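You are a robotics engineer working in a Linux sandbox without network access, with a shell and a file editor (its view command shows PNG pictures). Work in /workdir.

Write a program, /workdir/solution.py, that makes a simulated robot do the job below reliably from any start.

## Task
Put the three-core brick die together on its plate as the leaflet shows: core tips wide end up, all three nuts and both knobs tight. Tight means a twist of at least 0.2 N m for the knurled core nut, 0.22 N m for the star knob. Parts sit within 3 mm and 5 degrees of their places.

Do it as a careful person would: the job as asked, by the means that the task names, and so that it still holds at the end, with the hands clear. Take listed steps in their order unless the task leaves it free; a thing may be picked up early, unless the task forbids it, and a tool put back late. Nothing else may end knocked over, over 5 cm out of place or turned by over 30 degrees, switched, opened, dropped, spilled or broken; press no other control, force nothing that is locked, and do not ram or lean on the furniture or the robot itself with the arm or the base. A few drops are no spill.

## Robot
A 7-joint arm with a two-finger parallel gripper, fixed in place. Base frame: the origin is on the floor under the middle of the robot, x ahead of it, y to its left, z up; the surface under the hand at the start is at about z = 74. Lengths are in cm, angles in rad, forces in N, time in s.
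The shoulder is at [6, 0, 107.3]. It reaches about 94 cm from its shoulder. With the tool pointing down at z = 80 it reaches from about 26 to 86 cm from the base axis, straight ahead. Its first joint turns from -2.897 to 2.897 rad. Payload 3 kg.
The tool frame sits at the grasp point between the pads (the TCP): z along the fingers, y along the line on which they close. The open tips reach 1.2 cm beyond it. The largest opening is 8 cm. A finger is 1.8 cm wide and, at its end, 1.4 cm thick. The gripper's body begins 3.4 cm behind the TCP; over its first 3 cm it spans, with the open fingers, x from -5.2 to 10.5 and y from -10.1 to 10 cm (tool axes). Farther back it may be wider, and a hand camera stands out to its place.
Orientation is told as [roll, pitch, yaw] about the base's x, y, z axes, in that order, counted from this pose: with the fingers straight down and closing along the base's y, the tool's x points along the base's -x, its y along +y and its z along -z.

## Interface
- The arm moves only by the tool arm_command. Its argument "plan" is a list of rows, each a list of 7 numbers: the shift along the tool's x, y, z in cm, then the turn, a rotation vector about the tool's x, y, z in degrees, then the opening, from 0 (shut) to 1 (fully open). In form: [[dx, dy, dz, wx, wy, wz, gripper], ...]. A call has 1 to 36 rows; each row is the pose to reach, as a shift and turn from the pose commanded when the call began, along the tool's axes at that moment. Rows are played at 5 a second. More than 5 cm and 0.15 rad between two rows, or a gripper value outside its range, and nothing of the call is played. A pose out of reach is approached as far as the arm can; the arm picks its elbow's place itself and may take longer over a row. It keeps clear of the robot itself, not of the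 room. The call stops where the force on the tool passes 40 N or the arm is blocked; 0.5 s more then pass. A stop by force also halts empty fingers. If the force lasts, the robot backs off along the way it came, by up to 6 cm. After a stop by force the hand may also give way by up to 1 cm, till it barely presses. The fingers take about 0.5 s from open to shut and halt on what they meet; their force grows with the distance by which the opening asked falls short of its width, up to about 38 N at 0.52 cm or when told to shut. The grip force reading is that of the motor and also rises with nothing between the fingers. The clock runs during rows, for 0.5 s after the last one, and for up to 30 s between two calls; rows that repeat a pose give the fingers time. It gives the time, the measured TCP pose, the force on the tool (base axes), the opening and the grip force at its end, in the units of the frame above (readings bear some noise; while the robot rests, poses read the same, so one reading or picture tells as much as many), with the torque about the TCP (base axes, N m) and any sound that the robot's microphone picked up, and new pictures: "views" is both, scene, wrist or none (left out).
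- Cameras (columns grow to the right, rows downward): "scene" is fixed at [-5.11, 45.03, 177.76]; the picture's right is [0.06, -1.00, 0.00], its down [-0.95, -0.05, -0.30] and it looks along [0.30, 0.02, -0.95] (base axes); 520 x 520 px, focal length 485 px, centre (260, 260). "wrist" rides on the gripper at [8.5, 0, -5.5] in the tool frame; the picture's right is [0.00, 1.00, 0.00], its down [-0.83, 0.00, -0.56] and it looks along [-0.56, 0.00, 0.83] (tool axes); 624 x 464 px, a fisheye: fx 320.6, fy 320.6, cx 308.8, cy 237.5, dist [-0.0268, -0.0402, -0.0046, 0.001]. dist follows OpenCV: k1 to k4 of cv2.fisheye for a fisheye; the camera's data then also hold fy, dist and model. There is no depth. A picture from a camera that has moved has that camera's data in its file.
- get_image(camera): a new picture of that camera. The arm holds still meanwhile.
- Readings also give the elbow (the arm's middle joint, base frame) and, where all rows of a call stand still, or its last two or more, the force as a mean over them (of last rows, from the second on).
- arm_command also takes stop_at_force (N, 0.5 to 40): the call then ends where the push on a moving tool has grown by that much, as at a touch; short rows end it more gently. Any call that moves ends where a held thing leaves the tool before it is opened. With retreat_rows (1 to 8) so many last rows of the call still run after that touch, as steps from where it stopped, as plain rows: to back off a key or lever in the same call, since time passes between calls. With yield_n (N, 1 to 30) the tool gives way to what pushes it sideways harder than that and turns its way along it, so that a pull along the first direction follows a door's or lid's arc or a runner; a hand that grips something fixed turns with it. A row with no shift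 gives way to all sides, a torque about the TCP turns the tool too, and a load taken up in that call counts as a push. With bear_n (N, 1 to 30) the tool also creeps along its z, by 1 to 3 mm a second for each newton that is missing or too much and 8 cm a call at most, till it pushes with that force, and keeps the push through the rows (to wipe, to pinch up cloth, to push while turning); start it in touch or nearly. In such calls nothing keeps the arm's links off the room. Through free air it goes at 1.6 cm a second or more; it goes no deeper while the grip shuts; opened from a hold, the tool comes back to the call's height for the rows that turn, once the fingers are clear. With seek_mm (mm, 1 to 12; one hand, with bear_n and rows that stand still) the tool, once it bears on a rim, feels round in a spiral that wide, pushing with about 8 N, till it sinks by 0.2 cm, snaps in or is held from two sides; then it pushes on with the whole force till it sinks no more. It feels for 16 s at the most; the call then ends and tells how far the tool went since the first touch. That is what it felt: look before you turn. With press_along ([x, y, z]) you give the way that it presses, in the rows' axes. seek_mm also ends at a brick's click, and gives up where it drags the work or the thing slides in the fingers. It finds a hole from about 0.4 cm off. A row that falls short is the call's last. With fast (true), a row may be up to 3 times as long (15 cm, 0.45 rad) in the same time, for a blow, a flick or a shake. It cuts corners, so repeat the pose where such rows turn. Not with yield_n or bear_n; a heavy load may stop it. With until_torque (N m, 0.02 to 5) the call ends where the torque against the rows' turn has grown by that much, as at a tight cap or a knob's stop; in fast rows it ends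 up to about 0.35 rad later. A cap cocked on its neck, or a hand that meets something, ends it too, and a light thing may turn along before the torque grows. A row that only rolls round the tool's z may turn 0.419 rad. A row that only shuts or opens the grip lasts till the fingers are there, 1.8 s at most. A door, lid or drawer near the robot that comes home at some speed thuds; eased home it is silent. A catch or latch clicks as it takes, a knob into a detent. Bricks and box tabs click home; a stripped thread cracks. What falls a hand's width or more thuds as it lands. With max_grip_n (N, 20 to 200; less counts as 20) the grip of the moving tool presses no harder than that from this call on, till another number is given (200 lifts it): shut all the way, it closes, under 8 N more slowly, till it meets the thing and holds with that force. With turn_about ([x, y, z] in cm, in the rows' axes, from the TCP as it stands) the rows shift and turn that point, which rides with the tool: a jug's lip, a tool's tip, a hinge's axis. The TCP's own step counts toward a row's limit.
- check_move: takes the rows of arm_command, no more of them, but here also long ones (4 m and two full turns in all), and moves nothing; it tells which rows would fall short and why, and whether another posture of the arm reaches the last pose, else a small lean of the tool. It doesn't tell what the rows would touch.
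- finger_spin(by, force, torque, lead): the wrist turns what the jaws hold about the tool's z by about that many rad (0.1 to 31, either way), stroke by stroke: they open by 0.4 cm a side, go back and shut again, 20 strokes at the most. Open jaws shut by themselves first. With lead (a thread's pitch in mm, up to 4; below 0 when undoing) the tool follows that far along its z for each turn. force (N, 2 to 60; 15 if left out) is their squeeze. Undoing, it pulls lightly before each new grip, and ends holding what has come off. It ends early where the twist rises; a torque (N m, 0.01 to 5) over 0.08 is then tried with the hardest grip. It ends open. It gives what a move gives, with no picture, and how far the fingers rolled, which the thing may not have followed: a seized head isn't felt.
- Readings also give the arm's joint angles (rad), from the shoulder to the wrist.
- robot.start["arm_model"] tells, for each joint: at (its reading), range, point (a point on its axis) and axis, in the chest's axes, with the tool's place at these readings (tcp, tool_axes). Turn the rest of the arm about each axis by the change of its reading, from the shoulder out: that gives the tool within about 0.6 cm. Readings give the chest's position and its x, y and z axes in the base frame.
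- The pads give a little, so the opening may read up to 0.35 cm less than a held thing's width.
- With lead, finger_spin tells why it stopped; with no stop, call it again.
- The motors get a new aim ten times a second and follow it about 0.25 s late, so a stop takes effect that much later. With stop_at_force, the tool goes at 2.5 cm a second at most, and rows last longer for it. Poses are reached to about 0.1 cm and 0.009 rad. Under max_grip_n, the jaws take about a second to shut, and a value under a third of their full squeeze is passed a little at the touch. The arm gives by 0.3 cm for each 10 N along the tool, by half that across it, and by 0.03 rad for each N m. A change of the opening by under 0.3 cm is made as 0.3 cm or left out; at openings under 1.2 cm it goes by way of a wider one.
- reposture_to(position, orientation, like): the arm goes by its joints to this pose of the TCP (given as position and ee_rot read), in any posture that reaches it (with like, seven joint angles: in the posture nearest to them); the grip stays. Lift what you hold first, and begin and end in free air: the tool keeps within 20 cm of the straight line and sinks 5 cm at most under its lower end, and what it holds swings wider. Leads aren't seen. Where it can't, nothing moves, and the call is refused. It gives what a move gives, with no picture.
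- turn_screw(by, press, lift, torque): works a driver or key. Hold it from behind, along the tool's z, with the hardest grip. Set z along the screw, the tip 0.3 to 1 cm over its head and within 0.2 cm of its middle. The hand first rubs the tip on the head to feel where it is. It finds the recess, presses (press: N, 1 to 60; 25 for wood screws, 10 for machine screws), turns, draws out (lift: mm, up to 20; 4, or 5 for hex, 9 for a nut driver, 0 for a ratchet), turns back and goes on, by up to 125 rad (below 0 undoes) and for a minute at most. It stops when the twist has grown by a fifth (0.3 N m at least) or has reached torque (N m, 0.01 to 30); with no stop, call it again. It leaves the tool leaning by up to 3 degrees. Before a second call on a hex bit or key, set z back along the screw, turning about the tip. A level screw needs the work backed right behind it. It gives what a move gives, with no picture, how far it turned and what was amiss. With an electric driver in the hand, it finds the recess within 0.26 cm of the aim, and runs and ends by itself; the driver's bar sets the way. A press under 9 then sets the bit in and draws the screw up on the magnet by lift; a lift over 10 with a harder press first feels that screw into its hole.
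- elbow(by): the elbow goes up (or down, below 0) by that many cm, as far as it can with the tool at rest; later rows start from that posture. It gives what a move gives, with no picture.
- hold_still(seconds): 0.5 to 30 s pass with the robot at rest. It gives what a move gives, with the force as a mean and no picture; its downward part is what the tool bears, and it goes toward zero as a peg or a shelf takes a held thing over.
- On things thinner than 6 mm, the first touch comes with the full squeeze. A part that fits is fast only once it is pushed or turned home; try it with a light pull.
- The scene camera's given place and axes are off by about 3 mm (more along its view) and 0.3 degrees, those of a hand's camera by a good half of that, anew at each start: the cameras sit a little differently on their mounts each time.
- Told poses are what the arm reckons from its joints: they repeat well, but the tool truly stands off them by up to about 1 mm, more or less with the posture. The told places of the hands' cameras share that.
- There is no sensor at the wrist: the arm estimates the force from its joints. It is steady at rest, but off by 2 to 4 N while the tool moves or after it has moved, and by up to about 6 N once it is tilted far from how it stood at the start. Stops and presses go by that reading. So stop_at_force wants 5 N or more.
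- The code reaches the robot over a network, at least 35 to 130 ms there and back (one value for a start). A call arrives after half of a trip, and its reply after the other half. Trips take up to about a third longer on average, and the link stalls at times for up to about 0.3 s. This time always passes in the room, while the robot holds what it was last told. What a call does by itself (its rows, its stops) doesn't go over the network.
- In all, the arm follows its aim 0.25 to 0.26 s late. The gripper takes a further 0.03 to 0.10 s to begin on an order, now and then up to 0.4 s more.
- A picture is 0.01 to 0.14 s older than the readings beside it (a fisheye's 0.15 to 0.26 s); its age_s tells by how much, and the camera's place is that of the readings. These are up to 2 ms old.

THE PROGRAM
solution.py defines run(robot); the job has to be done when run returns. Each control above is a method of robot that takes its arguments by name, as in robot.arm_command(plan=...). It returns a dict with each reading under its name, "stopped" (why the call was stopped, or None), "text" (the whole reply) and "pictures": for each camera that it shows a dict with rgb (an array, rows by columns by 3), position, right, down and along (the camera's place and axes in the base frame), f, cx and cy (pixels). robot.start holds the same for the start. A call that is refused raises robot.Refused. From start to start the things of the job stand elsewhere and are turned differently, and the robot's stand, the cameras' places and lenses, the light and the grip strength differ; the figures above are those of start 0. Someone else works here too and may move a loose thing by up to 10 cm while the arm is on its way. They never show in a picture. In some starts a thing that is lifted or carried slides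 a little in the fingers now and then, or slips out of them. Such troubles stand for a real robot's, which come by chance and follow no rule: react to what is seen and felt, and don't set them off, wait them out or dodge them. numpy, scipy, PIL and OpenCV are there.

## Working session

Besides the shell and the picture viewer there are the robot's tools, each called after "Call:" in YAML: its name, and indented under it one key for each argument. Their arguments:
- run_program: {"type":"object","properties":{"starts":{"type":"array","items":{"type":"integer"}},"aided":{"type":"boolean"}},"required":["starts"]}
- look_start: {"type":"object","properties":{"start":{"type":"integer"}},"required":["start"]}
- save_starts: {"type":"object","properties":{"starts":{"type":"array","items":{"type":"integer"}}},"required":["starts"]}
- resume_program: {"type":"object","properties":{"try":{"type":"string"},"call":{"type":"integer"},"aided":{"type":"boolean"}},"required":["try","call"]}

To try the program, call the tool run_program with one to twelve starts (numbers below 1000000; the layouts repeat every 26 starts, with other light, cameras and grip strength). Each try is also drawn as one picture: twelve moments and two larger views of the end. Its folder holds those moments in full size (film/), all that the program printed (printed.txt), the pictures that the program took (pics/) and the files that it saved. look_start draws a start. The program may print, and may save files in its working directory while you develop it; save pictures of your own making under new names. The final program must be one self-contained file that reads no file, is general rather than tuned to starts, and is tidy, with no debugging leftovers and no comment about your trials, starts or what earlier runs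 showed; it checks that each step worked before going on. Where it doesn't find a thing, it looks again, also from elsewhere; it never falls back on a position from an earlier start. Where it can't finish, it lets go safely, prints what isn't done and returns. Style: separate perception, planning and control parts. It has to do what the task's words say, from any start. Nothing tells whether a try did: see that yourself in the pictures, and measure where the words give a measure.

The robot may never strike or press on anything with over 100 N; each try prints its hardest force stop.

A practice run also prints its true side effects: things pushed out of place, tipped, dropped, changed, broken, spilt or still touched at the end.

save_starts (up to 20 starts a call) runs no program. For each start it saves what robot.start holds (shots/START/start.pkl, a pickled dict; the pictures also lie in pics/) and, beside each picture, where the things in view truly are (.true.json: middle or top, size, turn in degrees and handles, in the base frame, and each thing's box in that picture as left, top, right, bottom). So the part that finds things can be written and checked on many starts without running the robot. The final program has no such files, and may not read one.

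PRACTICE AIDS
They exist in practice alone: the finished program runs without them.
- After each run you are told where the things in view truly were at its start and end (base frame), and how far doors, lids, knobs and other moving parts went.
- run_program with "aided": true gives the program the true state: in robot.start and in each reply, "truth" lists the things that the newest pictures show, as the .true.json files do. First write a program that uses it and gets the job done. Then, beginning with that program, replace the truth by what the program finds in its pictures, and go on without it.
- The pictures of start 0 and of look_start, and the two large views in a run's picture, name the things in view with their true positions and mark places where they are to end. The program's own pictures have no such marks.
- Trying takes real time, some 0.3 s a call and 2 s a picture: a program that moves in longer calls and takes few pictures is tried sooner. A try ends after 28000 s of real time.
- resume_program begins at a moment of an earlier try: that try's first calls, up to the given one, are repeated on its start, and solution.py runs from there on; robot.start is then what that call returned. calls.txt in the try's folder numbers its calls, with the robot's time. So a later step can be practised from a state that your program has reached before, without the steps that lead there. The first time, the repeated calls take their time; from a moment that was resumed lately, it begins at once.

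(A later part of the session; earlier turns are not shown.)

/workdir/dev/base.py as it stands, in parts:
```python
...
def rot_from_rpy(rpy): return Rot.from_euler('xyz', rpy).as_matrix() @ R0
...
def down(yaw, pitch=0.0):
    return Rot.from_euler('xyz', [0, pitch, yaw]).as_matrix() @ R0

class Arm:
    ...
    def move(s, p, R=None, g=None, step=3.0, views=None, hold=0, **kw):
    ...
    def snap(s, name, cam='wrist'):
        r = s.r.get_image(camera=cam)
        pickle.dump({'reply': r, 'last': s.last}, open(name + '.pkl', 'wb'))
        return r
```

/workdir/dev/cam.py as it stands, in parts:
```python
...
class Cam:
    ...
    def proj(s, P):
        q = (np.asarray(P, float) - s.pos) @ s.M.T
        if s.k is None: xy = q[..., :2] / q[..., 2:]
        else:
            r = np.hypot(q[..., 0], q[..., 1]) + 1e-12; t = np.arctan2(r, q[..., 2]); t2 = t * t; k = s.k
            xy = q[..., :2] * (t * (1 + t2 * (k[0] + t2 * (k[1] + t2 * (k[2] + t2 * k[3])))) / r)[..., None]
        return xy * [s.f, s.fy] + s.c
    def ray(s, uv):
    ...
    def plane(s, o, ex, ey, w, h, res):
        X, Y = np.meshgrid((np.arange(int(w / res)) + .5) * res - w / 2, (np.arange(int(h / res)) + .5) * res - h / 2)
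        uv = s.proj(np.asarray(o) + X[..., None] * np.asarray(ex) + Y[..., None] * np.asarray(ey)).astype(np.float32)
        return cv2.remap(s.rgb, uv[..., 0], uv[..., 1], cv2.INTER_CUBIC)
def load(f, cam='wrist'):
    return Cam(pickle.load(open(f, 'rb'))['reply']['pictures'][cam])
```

View /workdir/tmp/a.png

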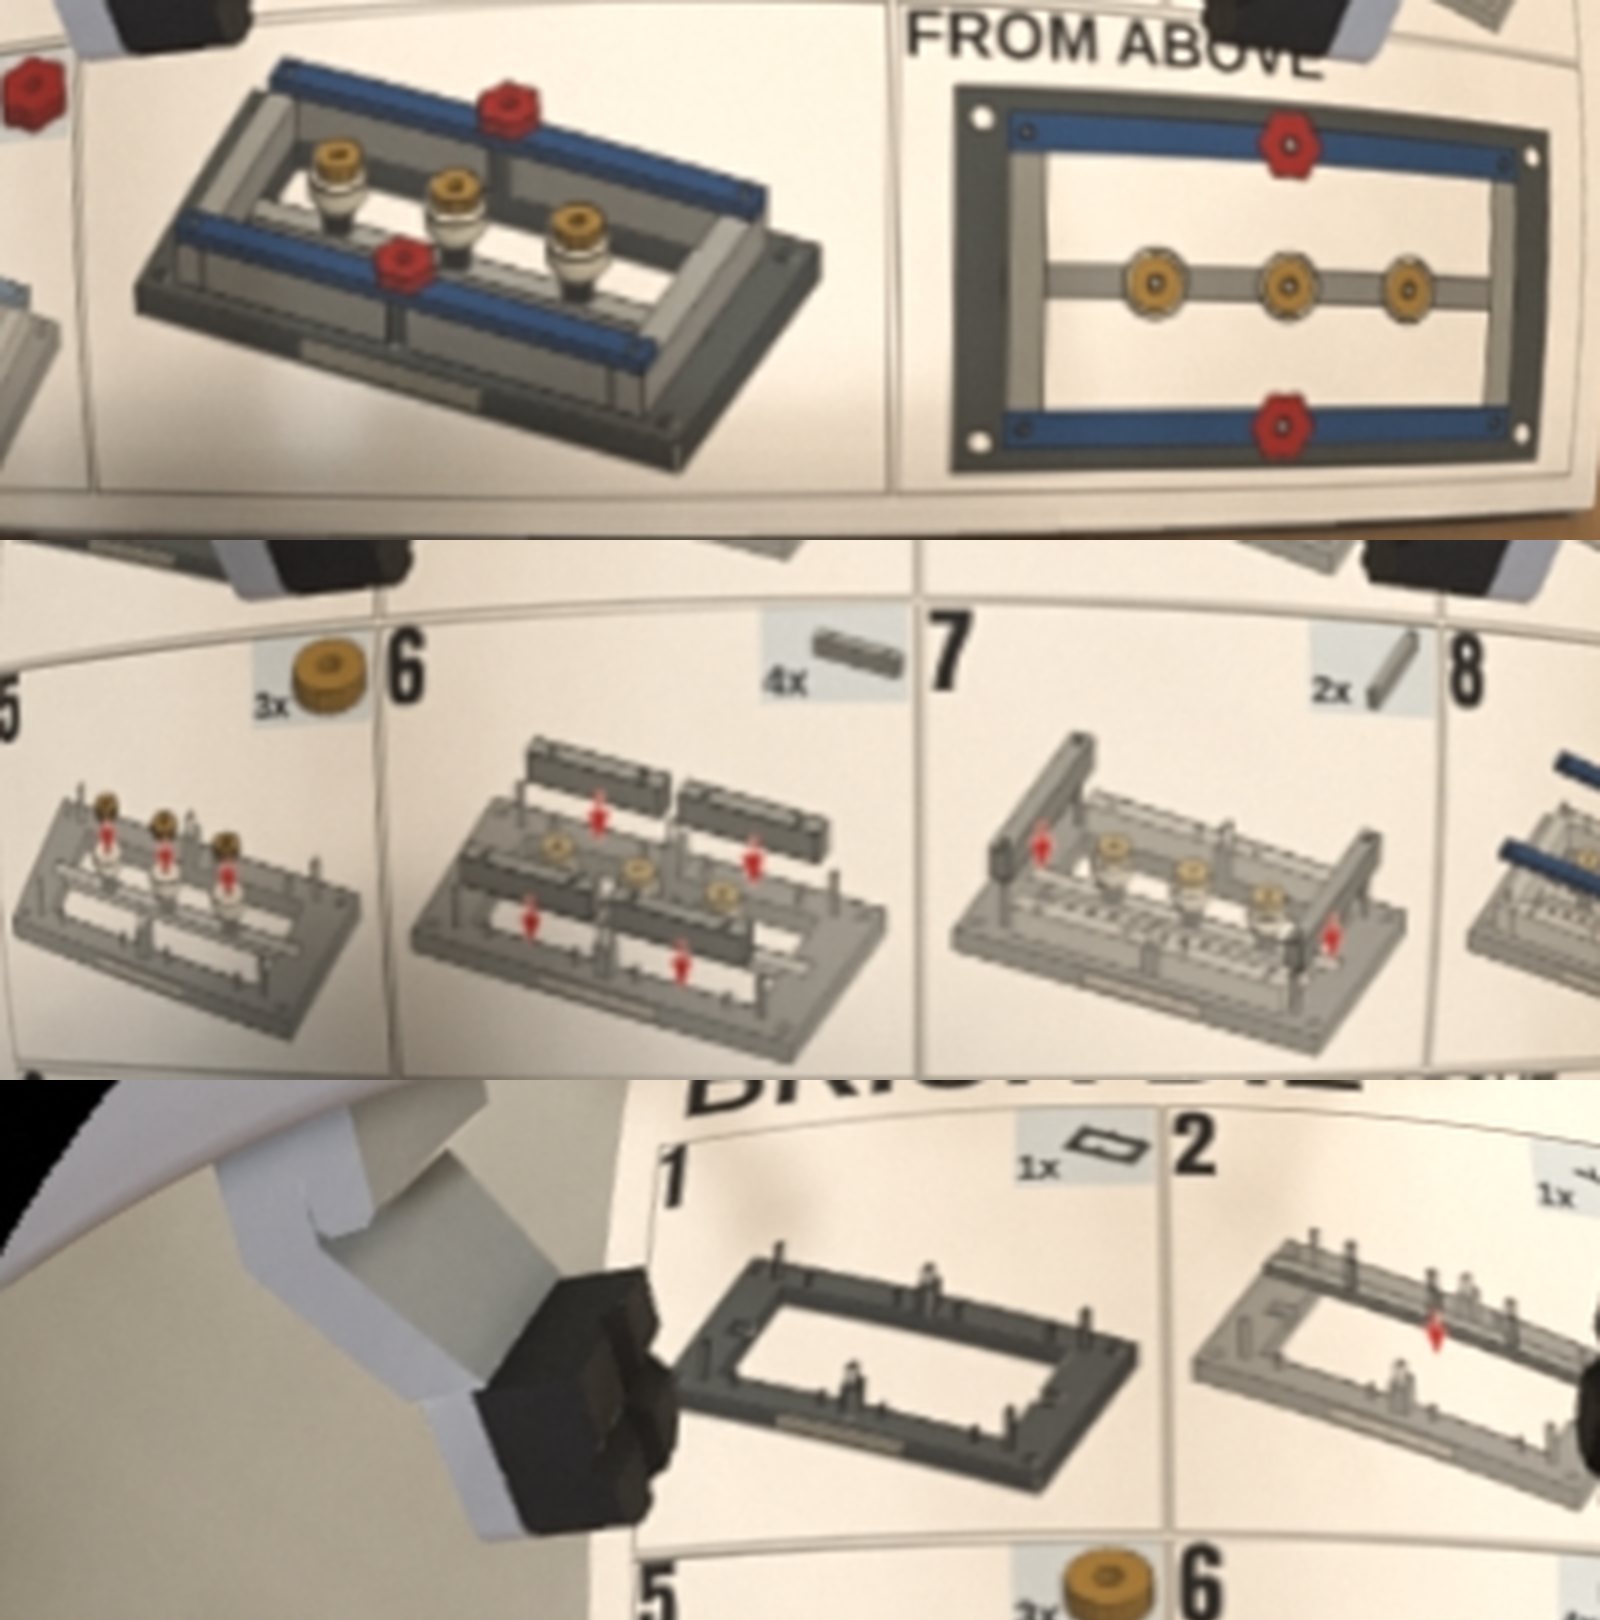

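View /workdir/tmp/b.png

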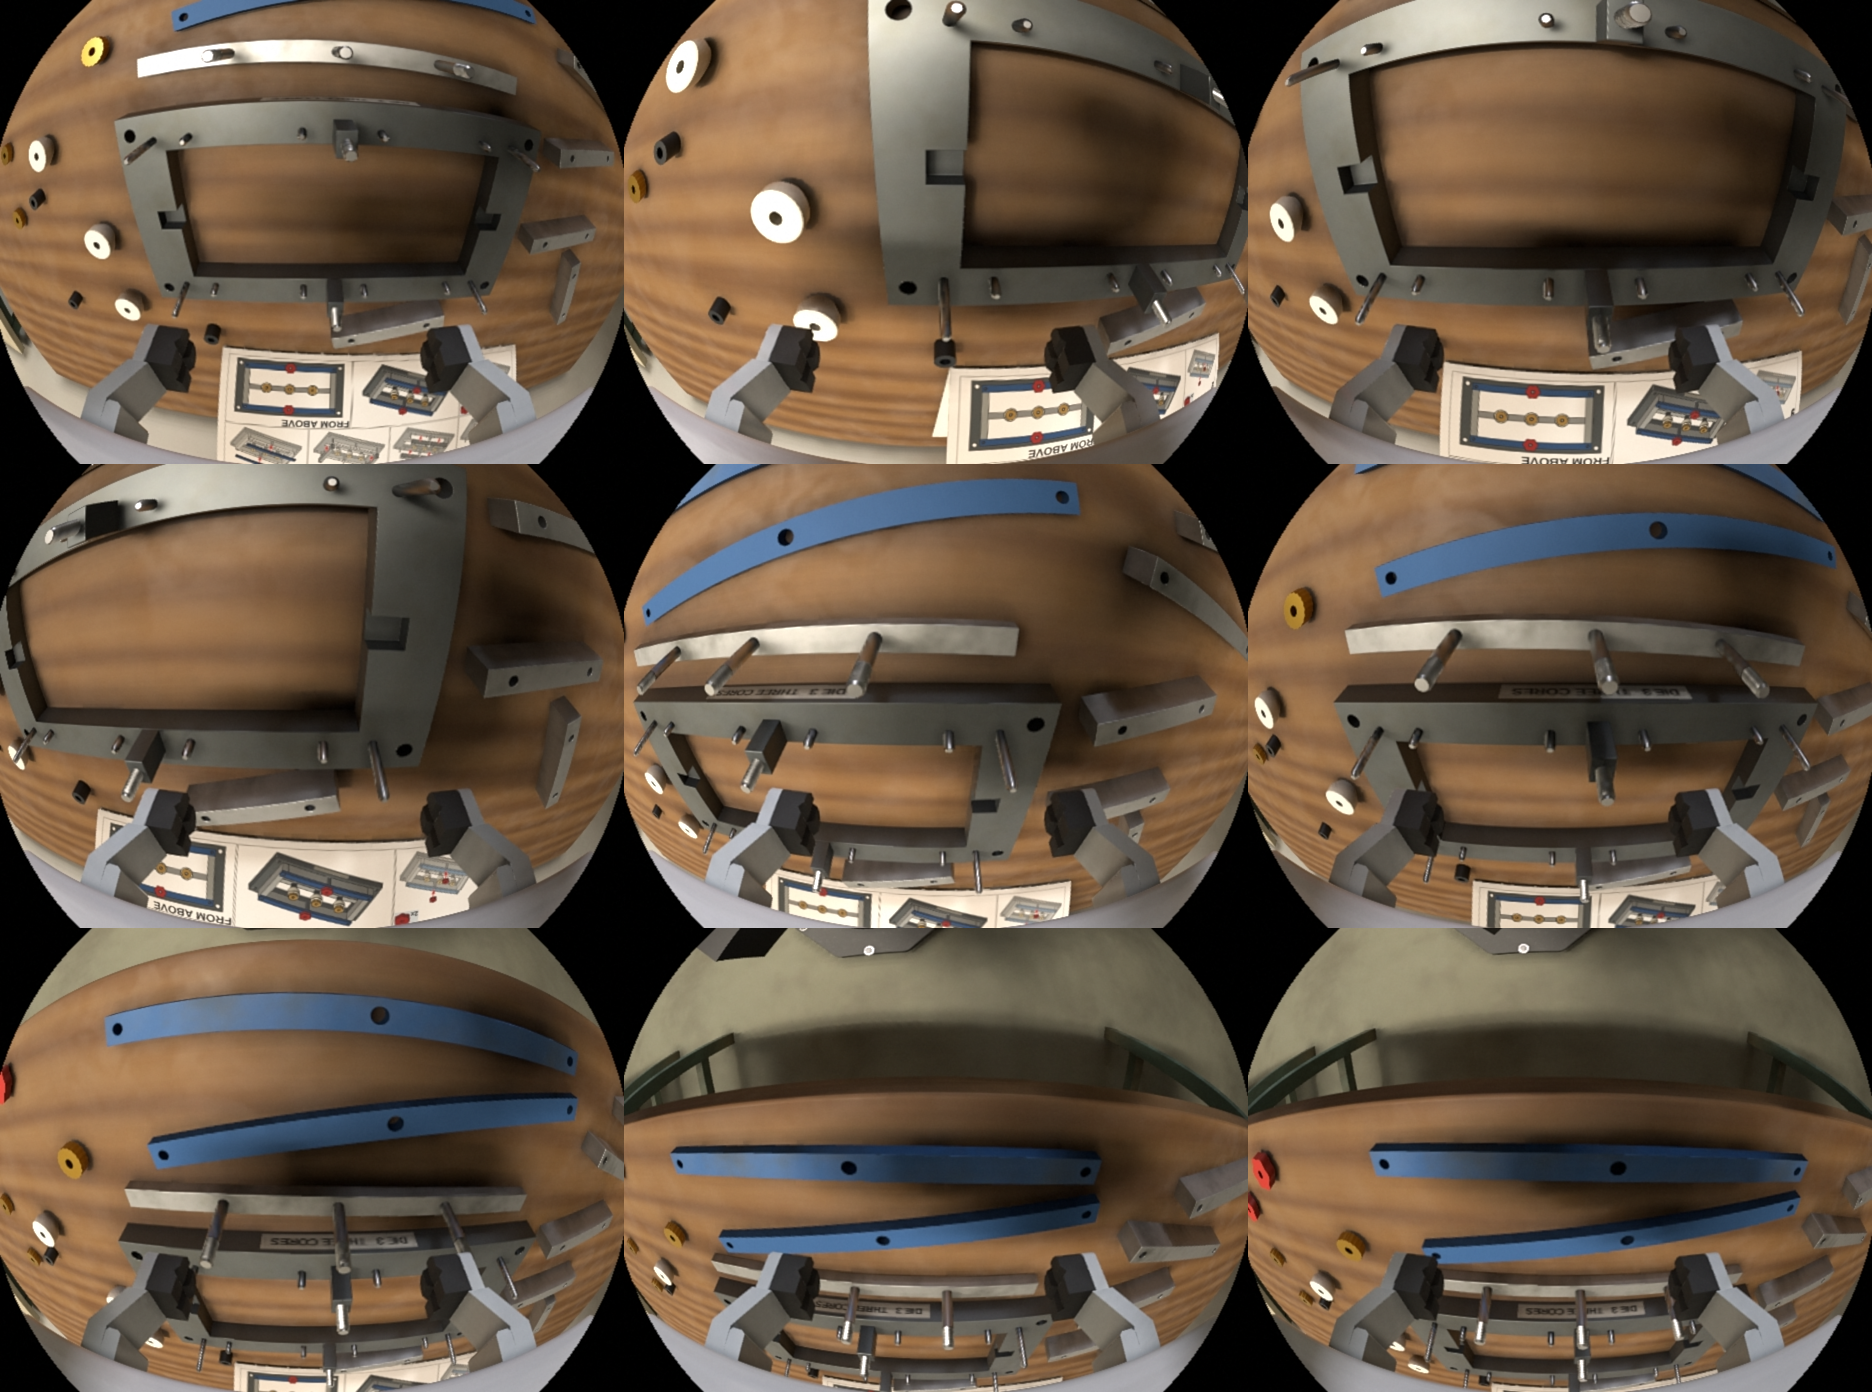

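```bash
cd /workdir; cat > dev/tri.py <<'EOF'
import sys; sys.path.insert(0,'/workdir/dev')
from cam import *
def tri(obs):
    A=np.zeros((3,3));b=np.zeros(3)
    for c,uv in obs:
        d=c.ray(np.array(uv,float));P=np.eye(3)-np.outer(d,d);A+=P;b+=P@c.pos
    X=np.linalg.solve(A,b)
    return X,[np.round(c.proj(X)-uv,1).tolist() for c,uv in obs]
def grid(im,w,h,res,step=1):
    im=im.copy()
    for x in np.arange(-int(w/2),int(w/2)+1,step):
        u=int(round((x+w/2)/res-.5)); im[:8,min(u,im.shape[1]-1)]=(255,255,0); im[::6,min(u,im.shape[1]-1)]=(255,255,0)
    for y in np.arange(-int(h/2),int(h/2)+1,step):
        v=int(round((y+h/2)/res-.5)); im[min(v,im.shape[0]-1),::6]=(255,255,0)
    return im
EOF
python3 - <<'EOF'
import sys; sys.path.insert(0,'dev')
from tri import *
d='runs/003_start0/'
C=[load(d+f'plate{k}.pkl') for k in range(11)]
H=[tri([(C[0],(129.5,135.5)),(C[1],(898-624,9)),(C[5],(1353-1248,720-464))]),
tri([(C[0],(169,287)),(C[1],(907-624,288)),(C[2],(1361-1248,281))]),
tri([(C[0],(528,144)),(C[4],(1036-624,723-464))]),
tri([(C[0],(485,281)),(C[3],(404,750-464))])]
for h in H: print(h)
P=np.array([h[0] for h in H]); o=P.mean(0); ex=(P[0]+P[1]-P[2]-P[3]); ex[2]=0; print(o,np.linalg.norm(ex)/2,np.linalg.norm(P[1]+P[3]-P[0]-P[2])/2); ex/=np.linalg.norm(ex); print(np.degrees(np.arctan2(ex[1],ex[0])))
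ey=np.array([-ex[1],ex[0],0])
for h in P: print((h-o)@ex,(h-o)@ey)
EOF
```

```text
(array([43.86205789, 35.74504905, 76.37269095]), [[-0.2, 0.1], [-0.0, -0.2], [0.3, -0.1]])
(array([54.4383254 , 46.32686675, 76.52197903]), [[-0.6, 0.1], [0.4, 0.1], [0.6, -0.2]])
(array([21.58564727, 57.9218821 , 76.37293797]), [[0.0, 0.0], [-0.0, -0.0]])
(array([31.99991615, 67.99755475, 76.75558302]), [[0.0, 2.0], [-0.1, -3.4]])
[37.97148668 51.99783816 76.50579774] 31.313017330170425 14.727673597625323
-44.43891531136814
15.585217050800411 -7.480173297483348
15.727800279370014 7.480173297483361
-15.84715532199118 -7.242768654706799
-15.465862008179245 7.242768654706804
```

```bash
cd /workdir; python3 - <<'EOF'
import sys; sys.path.insert(0,'dev')
from tri import *
d='runs/003_start0/'
C=[load(d+f'plate{k}.pkl') for k in range(11)]
o=np.array([38.0,52.1,76.4]); a=np.radians(-44.9); ex=np.array([np.cos(a),np.sin(a),0]); ey=np.array([-ex[1],ex[0],0])
res=0.025
A=C[1].plane(o+ex*9,ex,-ey,20,20,res); B=C[3].plane(o-ex*9,ex,-ey,20,20,res)
M=C[2].plane(o,ex,-ey,40,20,res)
def br(x): return (255*(x/255.)**0.6).astype(np.uint8)
cv2.imwrite('tmp/a.png',np.vstack([np.hstack([grid(br(B),20,20,res),grid(br(A),20,20,res)]),grid(br(M),40,20,res)])[:,:,::-1])
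EOF
```

```text
(no output)
```

View /workdir/tmp/a.png

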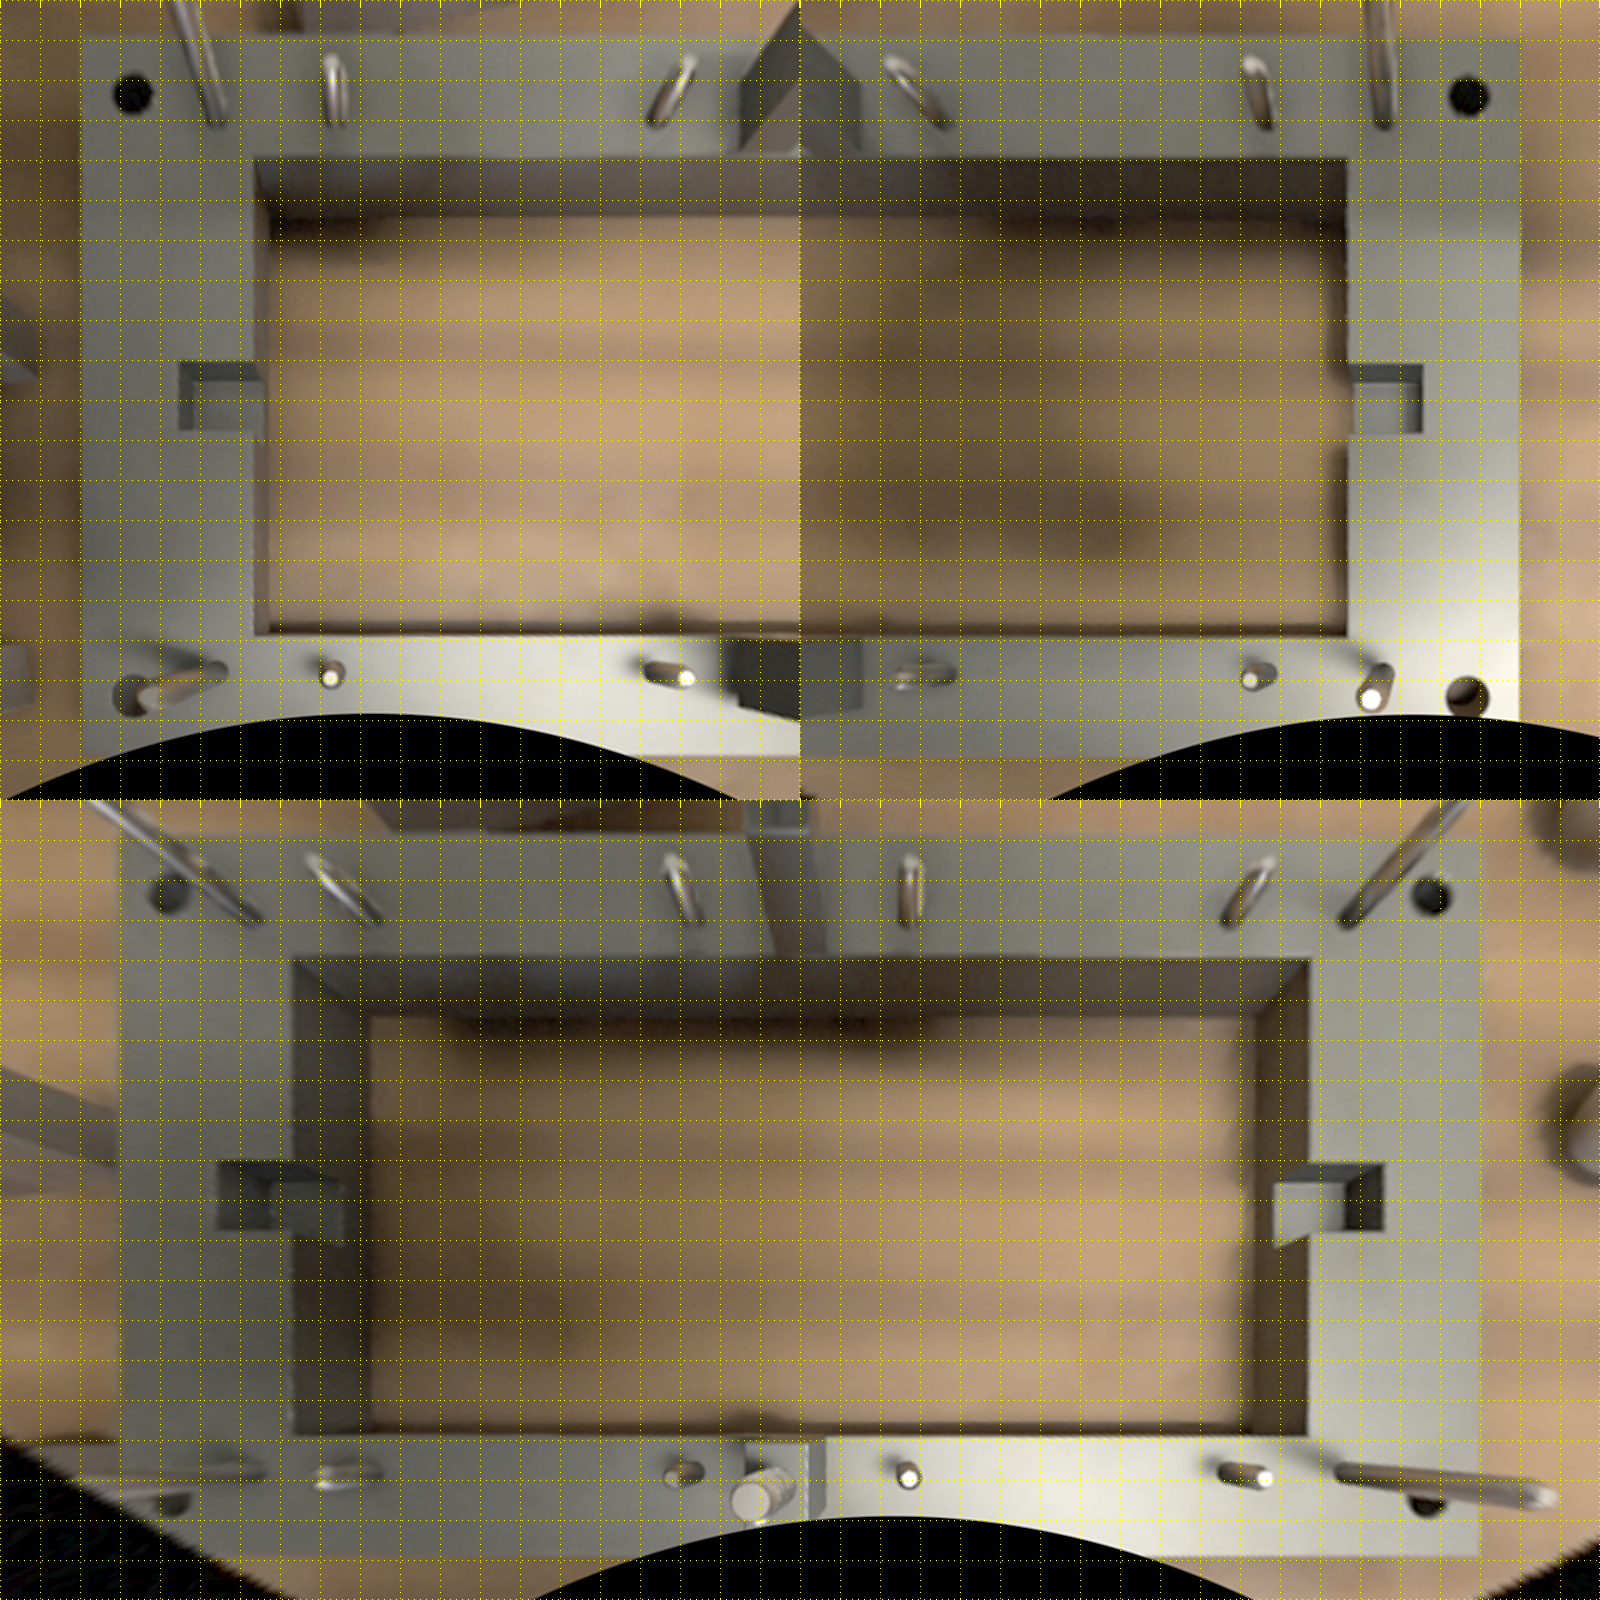

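```bash
cd /workdir && cat > dev/exp2.py <<'EOF'

def run(robot):
    a = Arm(robot)
    def look(name, xy, yawdeg, back, z, pitch=0.0, g=None):
        yaw = math.radians(yawdeg); n = np.array([math.cos(yaw), math.sin(yaw), 0])
        p = np.array([xy[0], xy[1], z]) - n * back
        a.move([a.p[0], a.p[1], max(a.p[2], 86)], g=g)
        a.move([p[0], p[1], max(z, 86)], down(yaw, pitch))
        r = a.move(p, hold=2)
        print(name, p.round(2), yaw, r['position'], r['ee_rot'], r['ft_force'], r['gripper_width'], r["joint angles"])
        a.snap(name)
    look('knob_a', (40.5, 15.5), 0, -4, 79)
    look('knob_b', (40.5, 15.5), 0, 2, 76)
    look('nut_a', (40.8, 27.3), 0, -5, 79)
    look('nut_b', (40.8, 27.3), 0, 0, 76)
    look('tip_a', (52.7, 26.4), 45, -4, 80)
    look('tip_b', (52.7, 26.4), 45, 1, 76)
    look('slv_a', (70.3, 37.6), 30, -4, 79)
    look('slv_b', (70.3, 37.6), 30, 0, 76)
    for k, yaw in enumerate((-45, 0, 45, 90, 135)):
        look(f'cal{k}', (38, 52.1), yaw, -3, 91)
    look('post', (38-4.87, 52.1-4.89), 45, 0, 83)
    look('lin_a', (21.1, 71.0), 53, -4, 81)
    look('lin_b', (21.1, 71.0), -37, 0, 81)
    look('lin_c', (6.6, 60.8), 34, -4, 81)
    look('f1', (6.6, 60.8), 34, -4, 90, g=0.25)
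    look('f2', (6.6, 60.8), 34, -4, 90, g=0.0)
    a.snap('scene', 'scene')
EOF
cat dev/base.py dev/exp2.py > solution.py
```

```text
(no output)
```

Call:
run_program:
  starts: [0]

```text
start 0: the program ran to its end; ended at 86 s after 77 calls; force stops 0; side effects: none; picture: runs/004_start0/film.png
truly, at the start (base frame, cm): core bridge middle [29.5, 43.1, 77.1], turned -46.0 degrees; core sleeve middle [59.0, 27.5, 74.9], turned 134.0 degrees; core tip middle [56.0, 37.8, 75.1], turned 156.0 degrees; core sleeve middle [58.6, 54.0, 74.9], turned 96.0 degrees; core tip middle [52.7, 26.4, 75.1], turned -63.0 degrees; core sleeve middle [70.3, 37.6, 74.9], turned -25.0 degrees; core tip middle [62.2, 44.3, 75.1], turned 128.0 degrees; short liner middle [14.1, 64.2, 75.5], turned -34.0 degrees; short liner middle [21.1, 71.0, 75.5], turned -37.0 degrees; short liner middle [22.7, 82.2, 75.5], turned -112.0 degrees; short liner middle [42.9, 65.6, 75.5], turned -31.0 degrees; long liner middle [6.6, 60.8, 75.5], turned -56.0 degrees; clamp bar middle [20.3, 36.1, 74.5], turned -46.0 degrees; long liner middle [-1.2, 59.2, 75.5], turned 145.0 degrees; clamp bar middle [23.5, 41.1, 74.5], turned -36.0 degrees; knurled core nut middle [40.8, 27.3, 74.6], turned 109.0 degrees
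truly, at the end (base frame, cm): core bridge middle [29.5, 43.1, 77.1], turned -46.0 degrees; core sleeve middle [59.0, 27.5, 74.9], turned 134.0 degrees; core tip middle [56.0, 37.8, 75.1], turned 156.0 degrees; core sleeve middle [58.6, 54.0, 74.9], turned 96.0 degrees; core tip middle [52.7, 26.4, 75.1], turned -63.0 degrees; core sleeve middle [70.3, 37.6, 74.9], turned -25.0 degrees; core tip middle [62.2, 44.3, 75.1], turned 128.0 degrees; short liner middle [14.1, 64.2, 75.5], turned -34.0 degrees; short liner middle [21.1, 71.0, 75.5], turned -37.0 degrees; short liner middle [22.7, 82.2, 75.5], turned -112.0 degrees; short liner middle [42.9, 65.6, 75.5], turned -31.0 degrees; long liner middle [6.6, 60.8, 75.5], turned -56.0 degrees; clamp bar middle [20.3, 36.1, 74.5], turned -46.0 degrees; long liner middle [-1.2, 59.2, 75.5], turned 145.0 degrees; clamp bar middle [23.5, 41.1, 74.5], turned -36.0 degrees; knurled core nut middle [40.8, 27.3, 74.6], turned 109.0 degrees
1, 0.602]
nut_b [40.8 27.3 76. ] 0.0 [40.78, 27.35, 76.0] [0.0, 0.0, 0.0] [0.2, -0.8, 0.2] 8.0 [0.642, 0.414, 0.016, 2.543, -0.037, 0.185, 0.695]
tip_a [55.53 29.23 80.  ] 0.7853981633974483 [55.52, 29.26, 80.01] [0.0, 0.004, 0.782] [0.6, 0.1, 0.5] 8.0 [0.438, 0.531, 0.089, 2.11, -0.094, 0.508, -0.183]
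tip_b [51.99 25.69 76.  ] 0.7853981633974483 [52.02, 25.76, 76.04] [0.0, 0.004, 0.782] [-0.1, -0.2, 0.8] 8.0 [0.421, 0.543, 0.075, 2.258, -0.115, 0.347, -0.188]
slv_a [73.76 39.6  79.  ] 0.5235987755982988 [73.77, 39.6, 79.0] [0.002, 0.0, 0.525] [1.2, -0.8, 0.3] 8.0 [0.508, 1.176, 0.038, 0.92, -0.038, 1.045, 0.017]
slv_b [70.3 37.6 76. ] 0.5235987755982988 [70.29, 37.61, 76.04] [0.002, 0.0, 0.525] [0.6, -0.4, 0.1] 8.0 [0.499, 1.045, 0.042, 1.25, -0.045, 0.846, 0.026]
cal0 [40.12 49.98 91.  ] -0.7853981633974483 [40.13, 49.93, 91.01] [0.005, 0.0, -0.787] [1.5, -0.1, -0.4] 8.0 [1.059, 0.372, -0.091, 2.011, 0.047, 0.756, 1.726]
cal1 [41.  52.1 91. ] 0.0 [41.02, 52.09, 91.0] [0.0, -0.002, -0.004] [0.1, -0.8, 1.0] 8.0 [0.976, 0.431, 0.005, 1.913, -0.005, 0.798, 0.986]
cal2 [40.12 54.22 91.  ] 0.7853981633974483 [40.11, 54.19, 91.05] [-0.004, -0.004, 0.783] [0.2, 0.0, -1.1] 8.0 [0.876, 0.466, 0.147, 1.859, -0.094, 0.82, 0.286]
cal3 [38.  55.1 91. ] 1.5707963267948966 [38.02, 55.14, 91.01] [0.002, 0.002, 1.568] [0.1, -0.6, 0.5] 8.0 [0.775, 0.476, 0.293, 1.864, -0.182, 0.829, -0.407]
cal4 [35.88 54.22 91.  ] 2.356194490192345 [35.89, 54.25, 91.04] [0.0, 0.002, 2.353] [1.5, 0.1, 0.7] 8.0 [0.653, 0.45, 0.442, 1.939, -0.262, 0.808, -1.115]
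post [33.13 47.21 83.  ] 0.7853981633974483 [33.12, 47.25, 82.99] [-0.002, -0.002, 0.785] [1.9, -0.6, 0.0] 8.0 [0.894, 0.401, 0.148, 2.238, -0.122, 0.508, 0.351]
lin_a [23.51 74.19 81.  ] 0.9250245035569946 [23.5, 74.2, 80.98] [0.002, -0.002, 0.925] [-0.6, -0.9, 0.9] 8.0 [1.21, 1.028, 0.199, 1.161, -0.206, 0.969, 0.506]
lin_b [21.1 71.  81. ] -0.6457718232379019 [21.13, 71.07, 81.01] [0.0, 0.001, -0.649] [0.7, -0.4, 0.5] 8.0 [1.4, 0.883, -0.051, 1.414, 0.054, 0.846, 1.981]
lin_c [ 9.92 63.04 81.  ] 0.5934119456780721 [9.94, 63.05, 81.03] [0.001, -0.003, 0.593] [-0.4, 0.2, 0.2] 8.0 [1.353, 0.634, 0.161, 1.89, -0.166, 0.628, 1.023]
f1 [ 9.92 63.04 90.  ] 0.5934119456780721 [9.9, 63.04, 90.0] [0.0, -0.002, 0.593] [0.8, -0.7, 1.3] 2.06 [1.326, 0.466, 0.195, 1.897, -0.127, 0.789, 0.998]
f2 [ 9.92 63.04 90.  ] 0.5934119456780721 [9.9, 63.04, 90.0] [0.0, -0.002, 0.593] [0.7, -0.7, 1.3] 0.0 [1.326, 0.466, 0.195, 1.897, -0.127, 0.789, 0.998]
```

```bash
cd /workdir; cat > dev/sheet.py <<'EOF'
import sys; sys.path.insert(0,'/workdir/dev')
from tri import *
def sheet(ims,cols,out='/workdir/tmp/a.png',labels=None):
    h=max(i.shape[0] for i in ims);w=max(i.shape[1] for i in ims)
    rows=(len(ims)+cols-1)//cols
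    S=np.zeros((rows*h,cols*w,3),np.uint8)
    for k,i in enumerate(ims):
        i=np.ascontiguousarray(i)
        if labels: cv2.putText(i,str(labels[k]),(3,14),0,0.5,(255,255,0),1)
        S[k//cols*h:k//cols*h+i.shape[0],k%cols*w:k%cols*w+i.shape[1]]=i
    cv2.imwrite(out,S[:,:,::-1])
def br(x,g=0.7): return (255*(x/255.)**g).astype(np.uint8)
def zoom(c,P,half=50,s=4):
    u,v=c.proj(np.array(P,float)); 
    im=cv2.getRectSubPix(c.rgb,(2*half,2*half),(float(u),float(v)))
    return cv2.resize(im,None,fx=s,fy=s,interpolation=cv2.INTER_CUBIC)
EOF
python3 - <<'EOF'
import sys; sys.path.insert(0,'dev')
from sheet import *
d='runs/004_start0/'
ims=[];lab=[]
for n,P in [('knob_a',(41.0,16.2,75)),('nut_a',(40.8,27.3,74.7)),('tip_a',(52.7,26.4,75.1)),('slv_a',(70.3,37.6,75)),('knob_b',(41.0,16.2,75)),('nut_b',(40.8,27.3,74.7)),('tip_b',(52.7,26.4,75.1)),('slv_b',(70.3,37.6,75)),('post',(33.1,47.2,79.4))]:
    ims.append(br(zoom(load(d+n+'.pkl'),P,65,3)));lab.append(n)
for n in ('f1','f2'):
    ims.append(br(cv2.resize(load(d+n+'.pkl').rgb[269:464,212:407],None,fx=2,fy=2,interpolation=cv2.INTER_CUBIC),0.5));lab.append(n)
ims.append(br(cv2.resize(load(d+'f1.pkl').rgb[269:464,212:407],None,fx=2,fy=2,interpolation=cv2.INTER_CUBIC),0.5));lab.append('')
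ims[-1]=br(cv2.resize(load(d+'cal2.pkl').rgb[300:430,400:530],None,fx=3,fy=3,interpolation=cv2.INTER_CUBIC),0.45)
sheet(ims,4,labels=lab)
EOF
```

```text
(no output)
```

View /workdir/tmp/a.png

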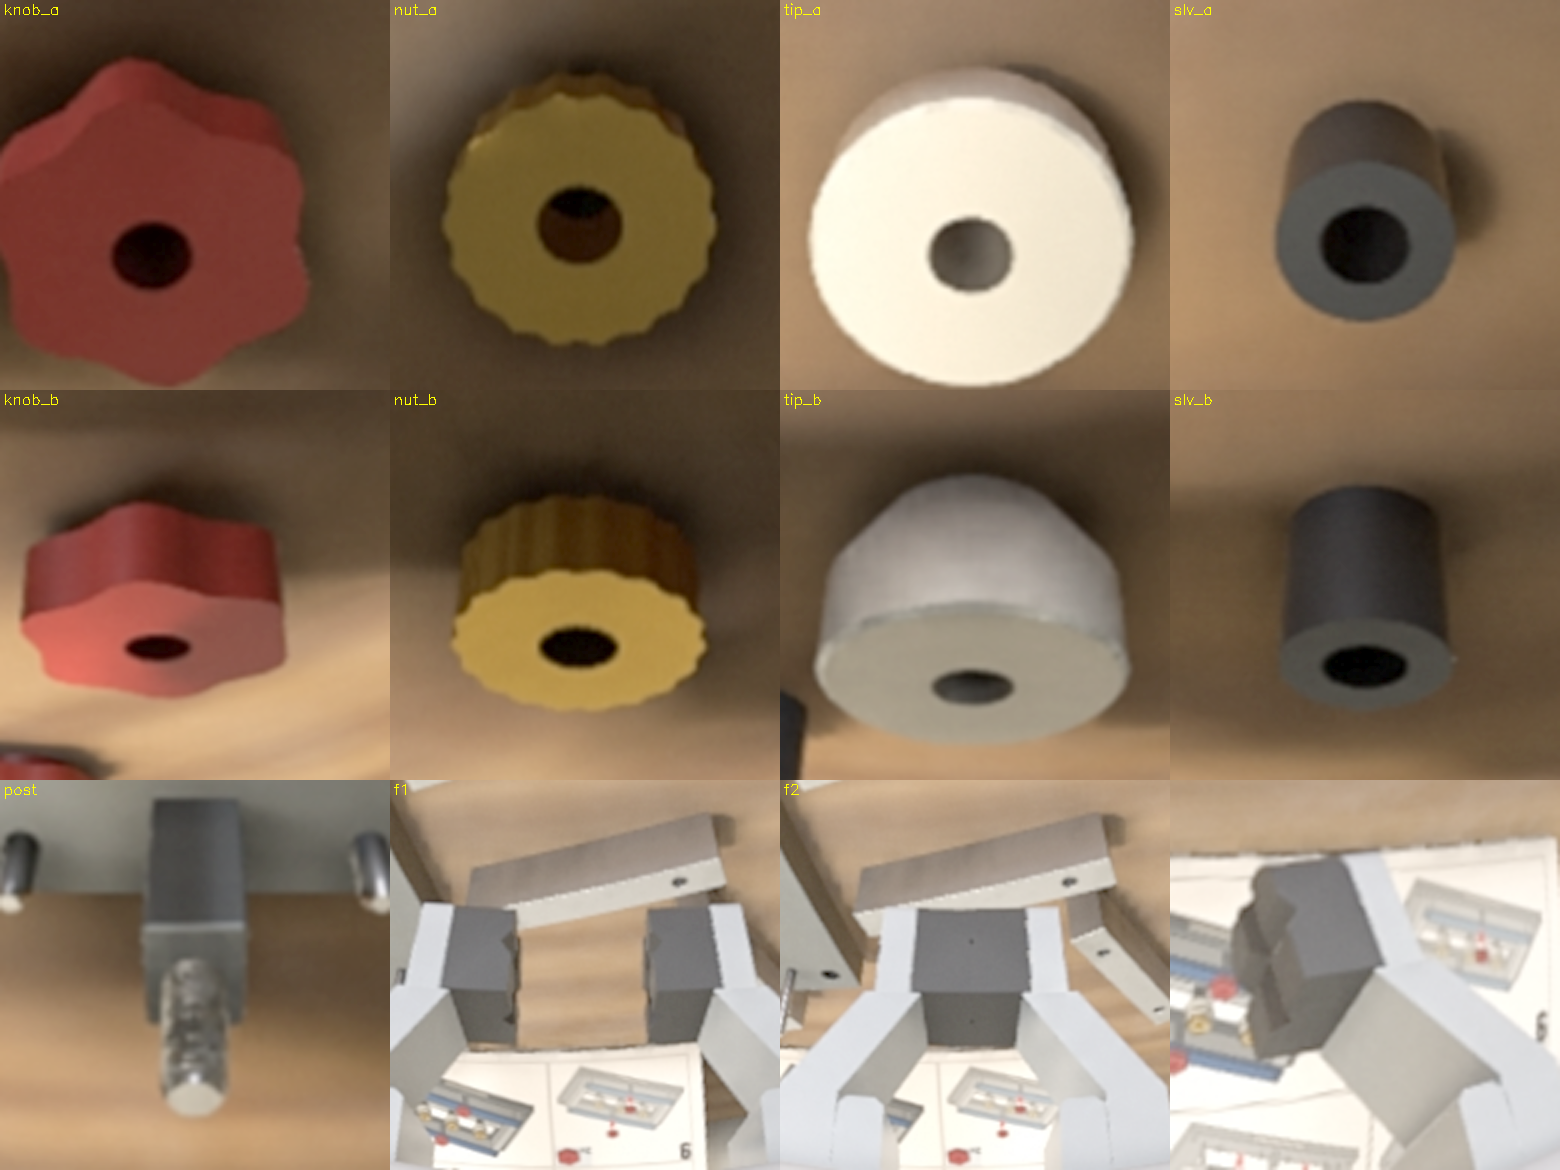

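```bash
cd /workdir; python3 - <<'EOF'
import sys; sys.path.insert(0,'dev')
from sheet import *
from base import *
d='runs/004_start0/'
for n in 'knob_a nut_b cal0 cal1 cal2 cal3 cal4 post lin_a f1 f2'.split():
    z=pickle.load(open(d+n+'.pkl','rb')); c=Cam(z['reply']['pictures']['wrist']); l=z['last']
    R=rot_from_rpy(l['ee_rot']); p=np.array(l['position'])
    print(n,(R.T@(c.pos-p)).round(3), Rot.from_matrix(R.T@c.M.T).as_rotvec().round(4), z['reply']['pictures']['wrist']['age_s'])
for i in range(0,26,3):
    s=pickle.load(open(f'shots/{i}/start.pkl','rb')); c=Cam(s['pictures']['wrist']); R=rot_from_rpy(s['ee_rot']); p=np.array(s['position'])
    print(i,(R.T@(c.pos-p)).round(3), Rot.from_matrix(R.T@c.M.T).as_rotvec().round(4), c.f,c.fy,c.c,c.k, c.rgb.shape, s['chest position'], s['arm_model']['point'][0])
# rectified top views of the small parts, the post and the liners
ims=[]
ex=np.array([1.,0,0]);ey=np.array([0,-1.,0])
for n,P in [('knob_a',(41.2,16.0,75.4)),('knob_b',(41.2,16.0,75.4)),('nut_a',(40.8,27.3,75.3)),('tip_a',(52.7,26.4,76.2))]:
    ims.append(grid(br(load(d+n+'.pkl').plane(P,ex,ey,6,6,0.015)),6,6,0.015))
a=np.radians(-37);e=np.array([np.cos(a),np.sin(a),0]);f=np.array([-e[1],e[0],0])
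L=grid(br(load(d+'lin_a.pkl').plane((21.1,71,77),e,-f,16,3,0.01)),16,3,0.01)
a=np.radians(-56);e=np.array([np.cos(a),np.sin(a),0]);f=np.array([-e[1],e[0],0])
L2=grid(br(load(d+'lin_c.pkl').plane((6.6,60.8,77),e,-f,16,3,0.01)),16,3,0.01)
cv2.imwrite('tmp/a.png',np.vstack([np.hstack(ims),L,L2])[:,:,::-1])
EOF
```

```text
knob_a [ 8.51  0.04 -5.39] [-0.4682 -0.4675  1.5193] 0.169
nut_b [ 8.51 -0.02 -5.4 ] [-0.4687 -0.4673  1.519 ] 0.167
cal0 [ 8.506e+00  6.000e-03 -5.400e+00] [-0.4686 -0.4657  1.5192] 0.163
cal1 [ 8.519  0.016 -5.367] [-0.468  -0.4679  1.5183] 0.175
cal2 [ 8.506 -0.014 -5.394] [-0.4679 -0.4654  1.519 ] 0.187
cal3 [ 8.471e+00  7.000e-03 -5.383e+00] [-0.4678 -0.4683  1.5185] 0.175
cal4 [ 8.51  -0.013 -5.343] [-0.4689 -0.4685  1.5191] 0.194
post [ 8.475 -0.    -5.397] [-0.4692 -0.4672  1.5182] 0.177
lin_a [ 8.489  0.041 -5.377] [-0.4673 -0.4672  1.5191] 0.164
f1 [ 8.521  0.009 -5.377] [-0.4681 -0.468   1.5188] 0.19
f2 [ 8.521  0.009 -5.377] [-0.4681 -0.468   1.5188] 0.175
0 [ 8.51  0.02 -5.39] [-0.4689 -0.4673  1.519 ] 320.6 320.6 [308.8 237.5] [-0.0268 -0.0402 -0.0046  0.001 ] (464, 624, 3) [0.0, -0.01, 107.28] [6.0, 0.0, 0.0]
3 [ 8.52 -0.01 -5.38] [-0.4683 -0.4673  1.5193] 320.6 320.6 [308.8 237.5] [-0.0268 -0.0402 -0.0046  0.001 ] (464, 624, 3) [0.02, 0.02, 107.3] [6.0, 0.0, 0.0]
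6 [ 8.521 -0.014 -5.383] [-0.4683 -0.4676  1.5211] 320.6 320.6 [308.8 237.5] [-0.0268 -0.0402 -0.0046  0.001 ] (464, 624, 3) [-0.01, 0.0, 107.29] [6.0, 0.0, 0.0]
9 [ 8.51  0.01 -5.37] [-0.4684 -0.4662  1.5208] 320.6 320.6 [308.8 237.5] [-0.0268 -0.0402 -0.0046  0.001 ] (464, 624, 3) [0.01, -0.01, 107.31] [6.0, 0.0, 0.0]
12 [ 8.54  0.03 -5.36] [-0.467  -0.468   1.5203] 320.6 320.6 [308.8 237.5] [-0.0268 -0.0402 -0.0046  0.001 ] (464, 624, 3) [0.01, 0.02, 107.3] [6.0, 0.0, 0.0]
15 [ 8.5   0.   -5.38] [-0.4659 -0.4682  1.5176] 320.6 320.6 [308.8 237.5] [-0.0268 -0.0402 -0.0046  0.001 ] (464, 624, 3) [0.0, 0.01, 107.3] [6.0, 0.0, 0.0]
18 [ 8.51  0.   -5.35] [-0.4696 -0.468   1.5199] 320.6 320.6 [308.8 237.5] [-0.0268 -0.0402 -0.0046  0.001 ] (464, 624, 3) [0.01, 0.01, 107.28] [6.0, 0.0, 0.0]
21 [ 8.499  0.017 -5.377] [-0.4677 -0.4663  1.5215] 320.6 320.6 [308.8 237.5] [-0.0268 -0.0402 -0.0046  0.001 ] (464, 624, 3) [0.01, 0.01, 107.31] [6.0, 0.0, 0.0]
24 [ 8.47  0.01 -5.34] [-0.467  -0.4676  1.5206] 320.6 320.6 [308.8 237.5] [-0.0268 -0.0402 -0.0046  0.001 ] (464, 624, 3) [0.0, 0.01, 107.3] [6.0, 0.0, 0.0]
```

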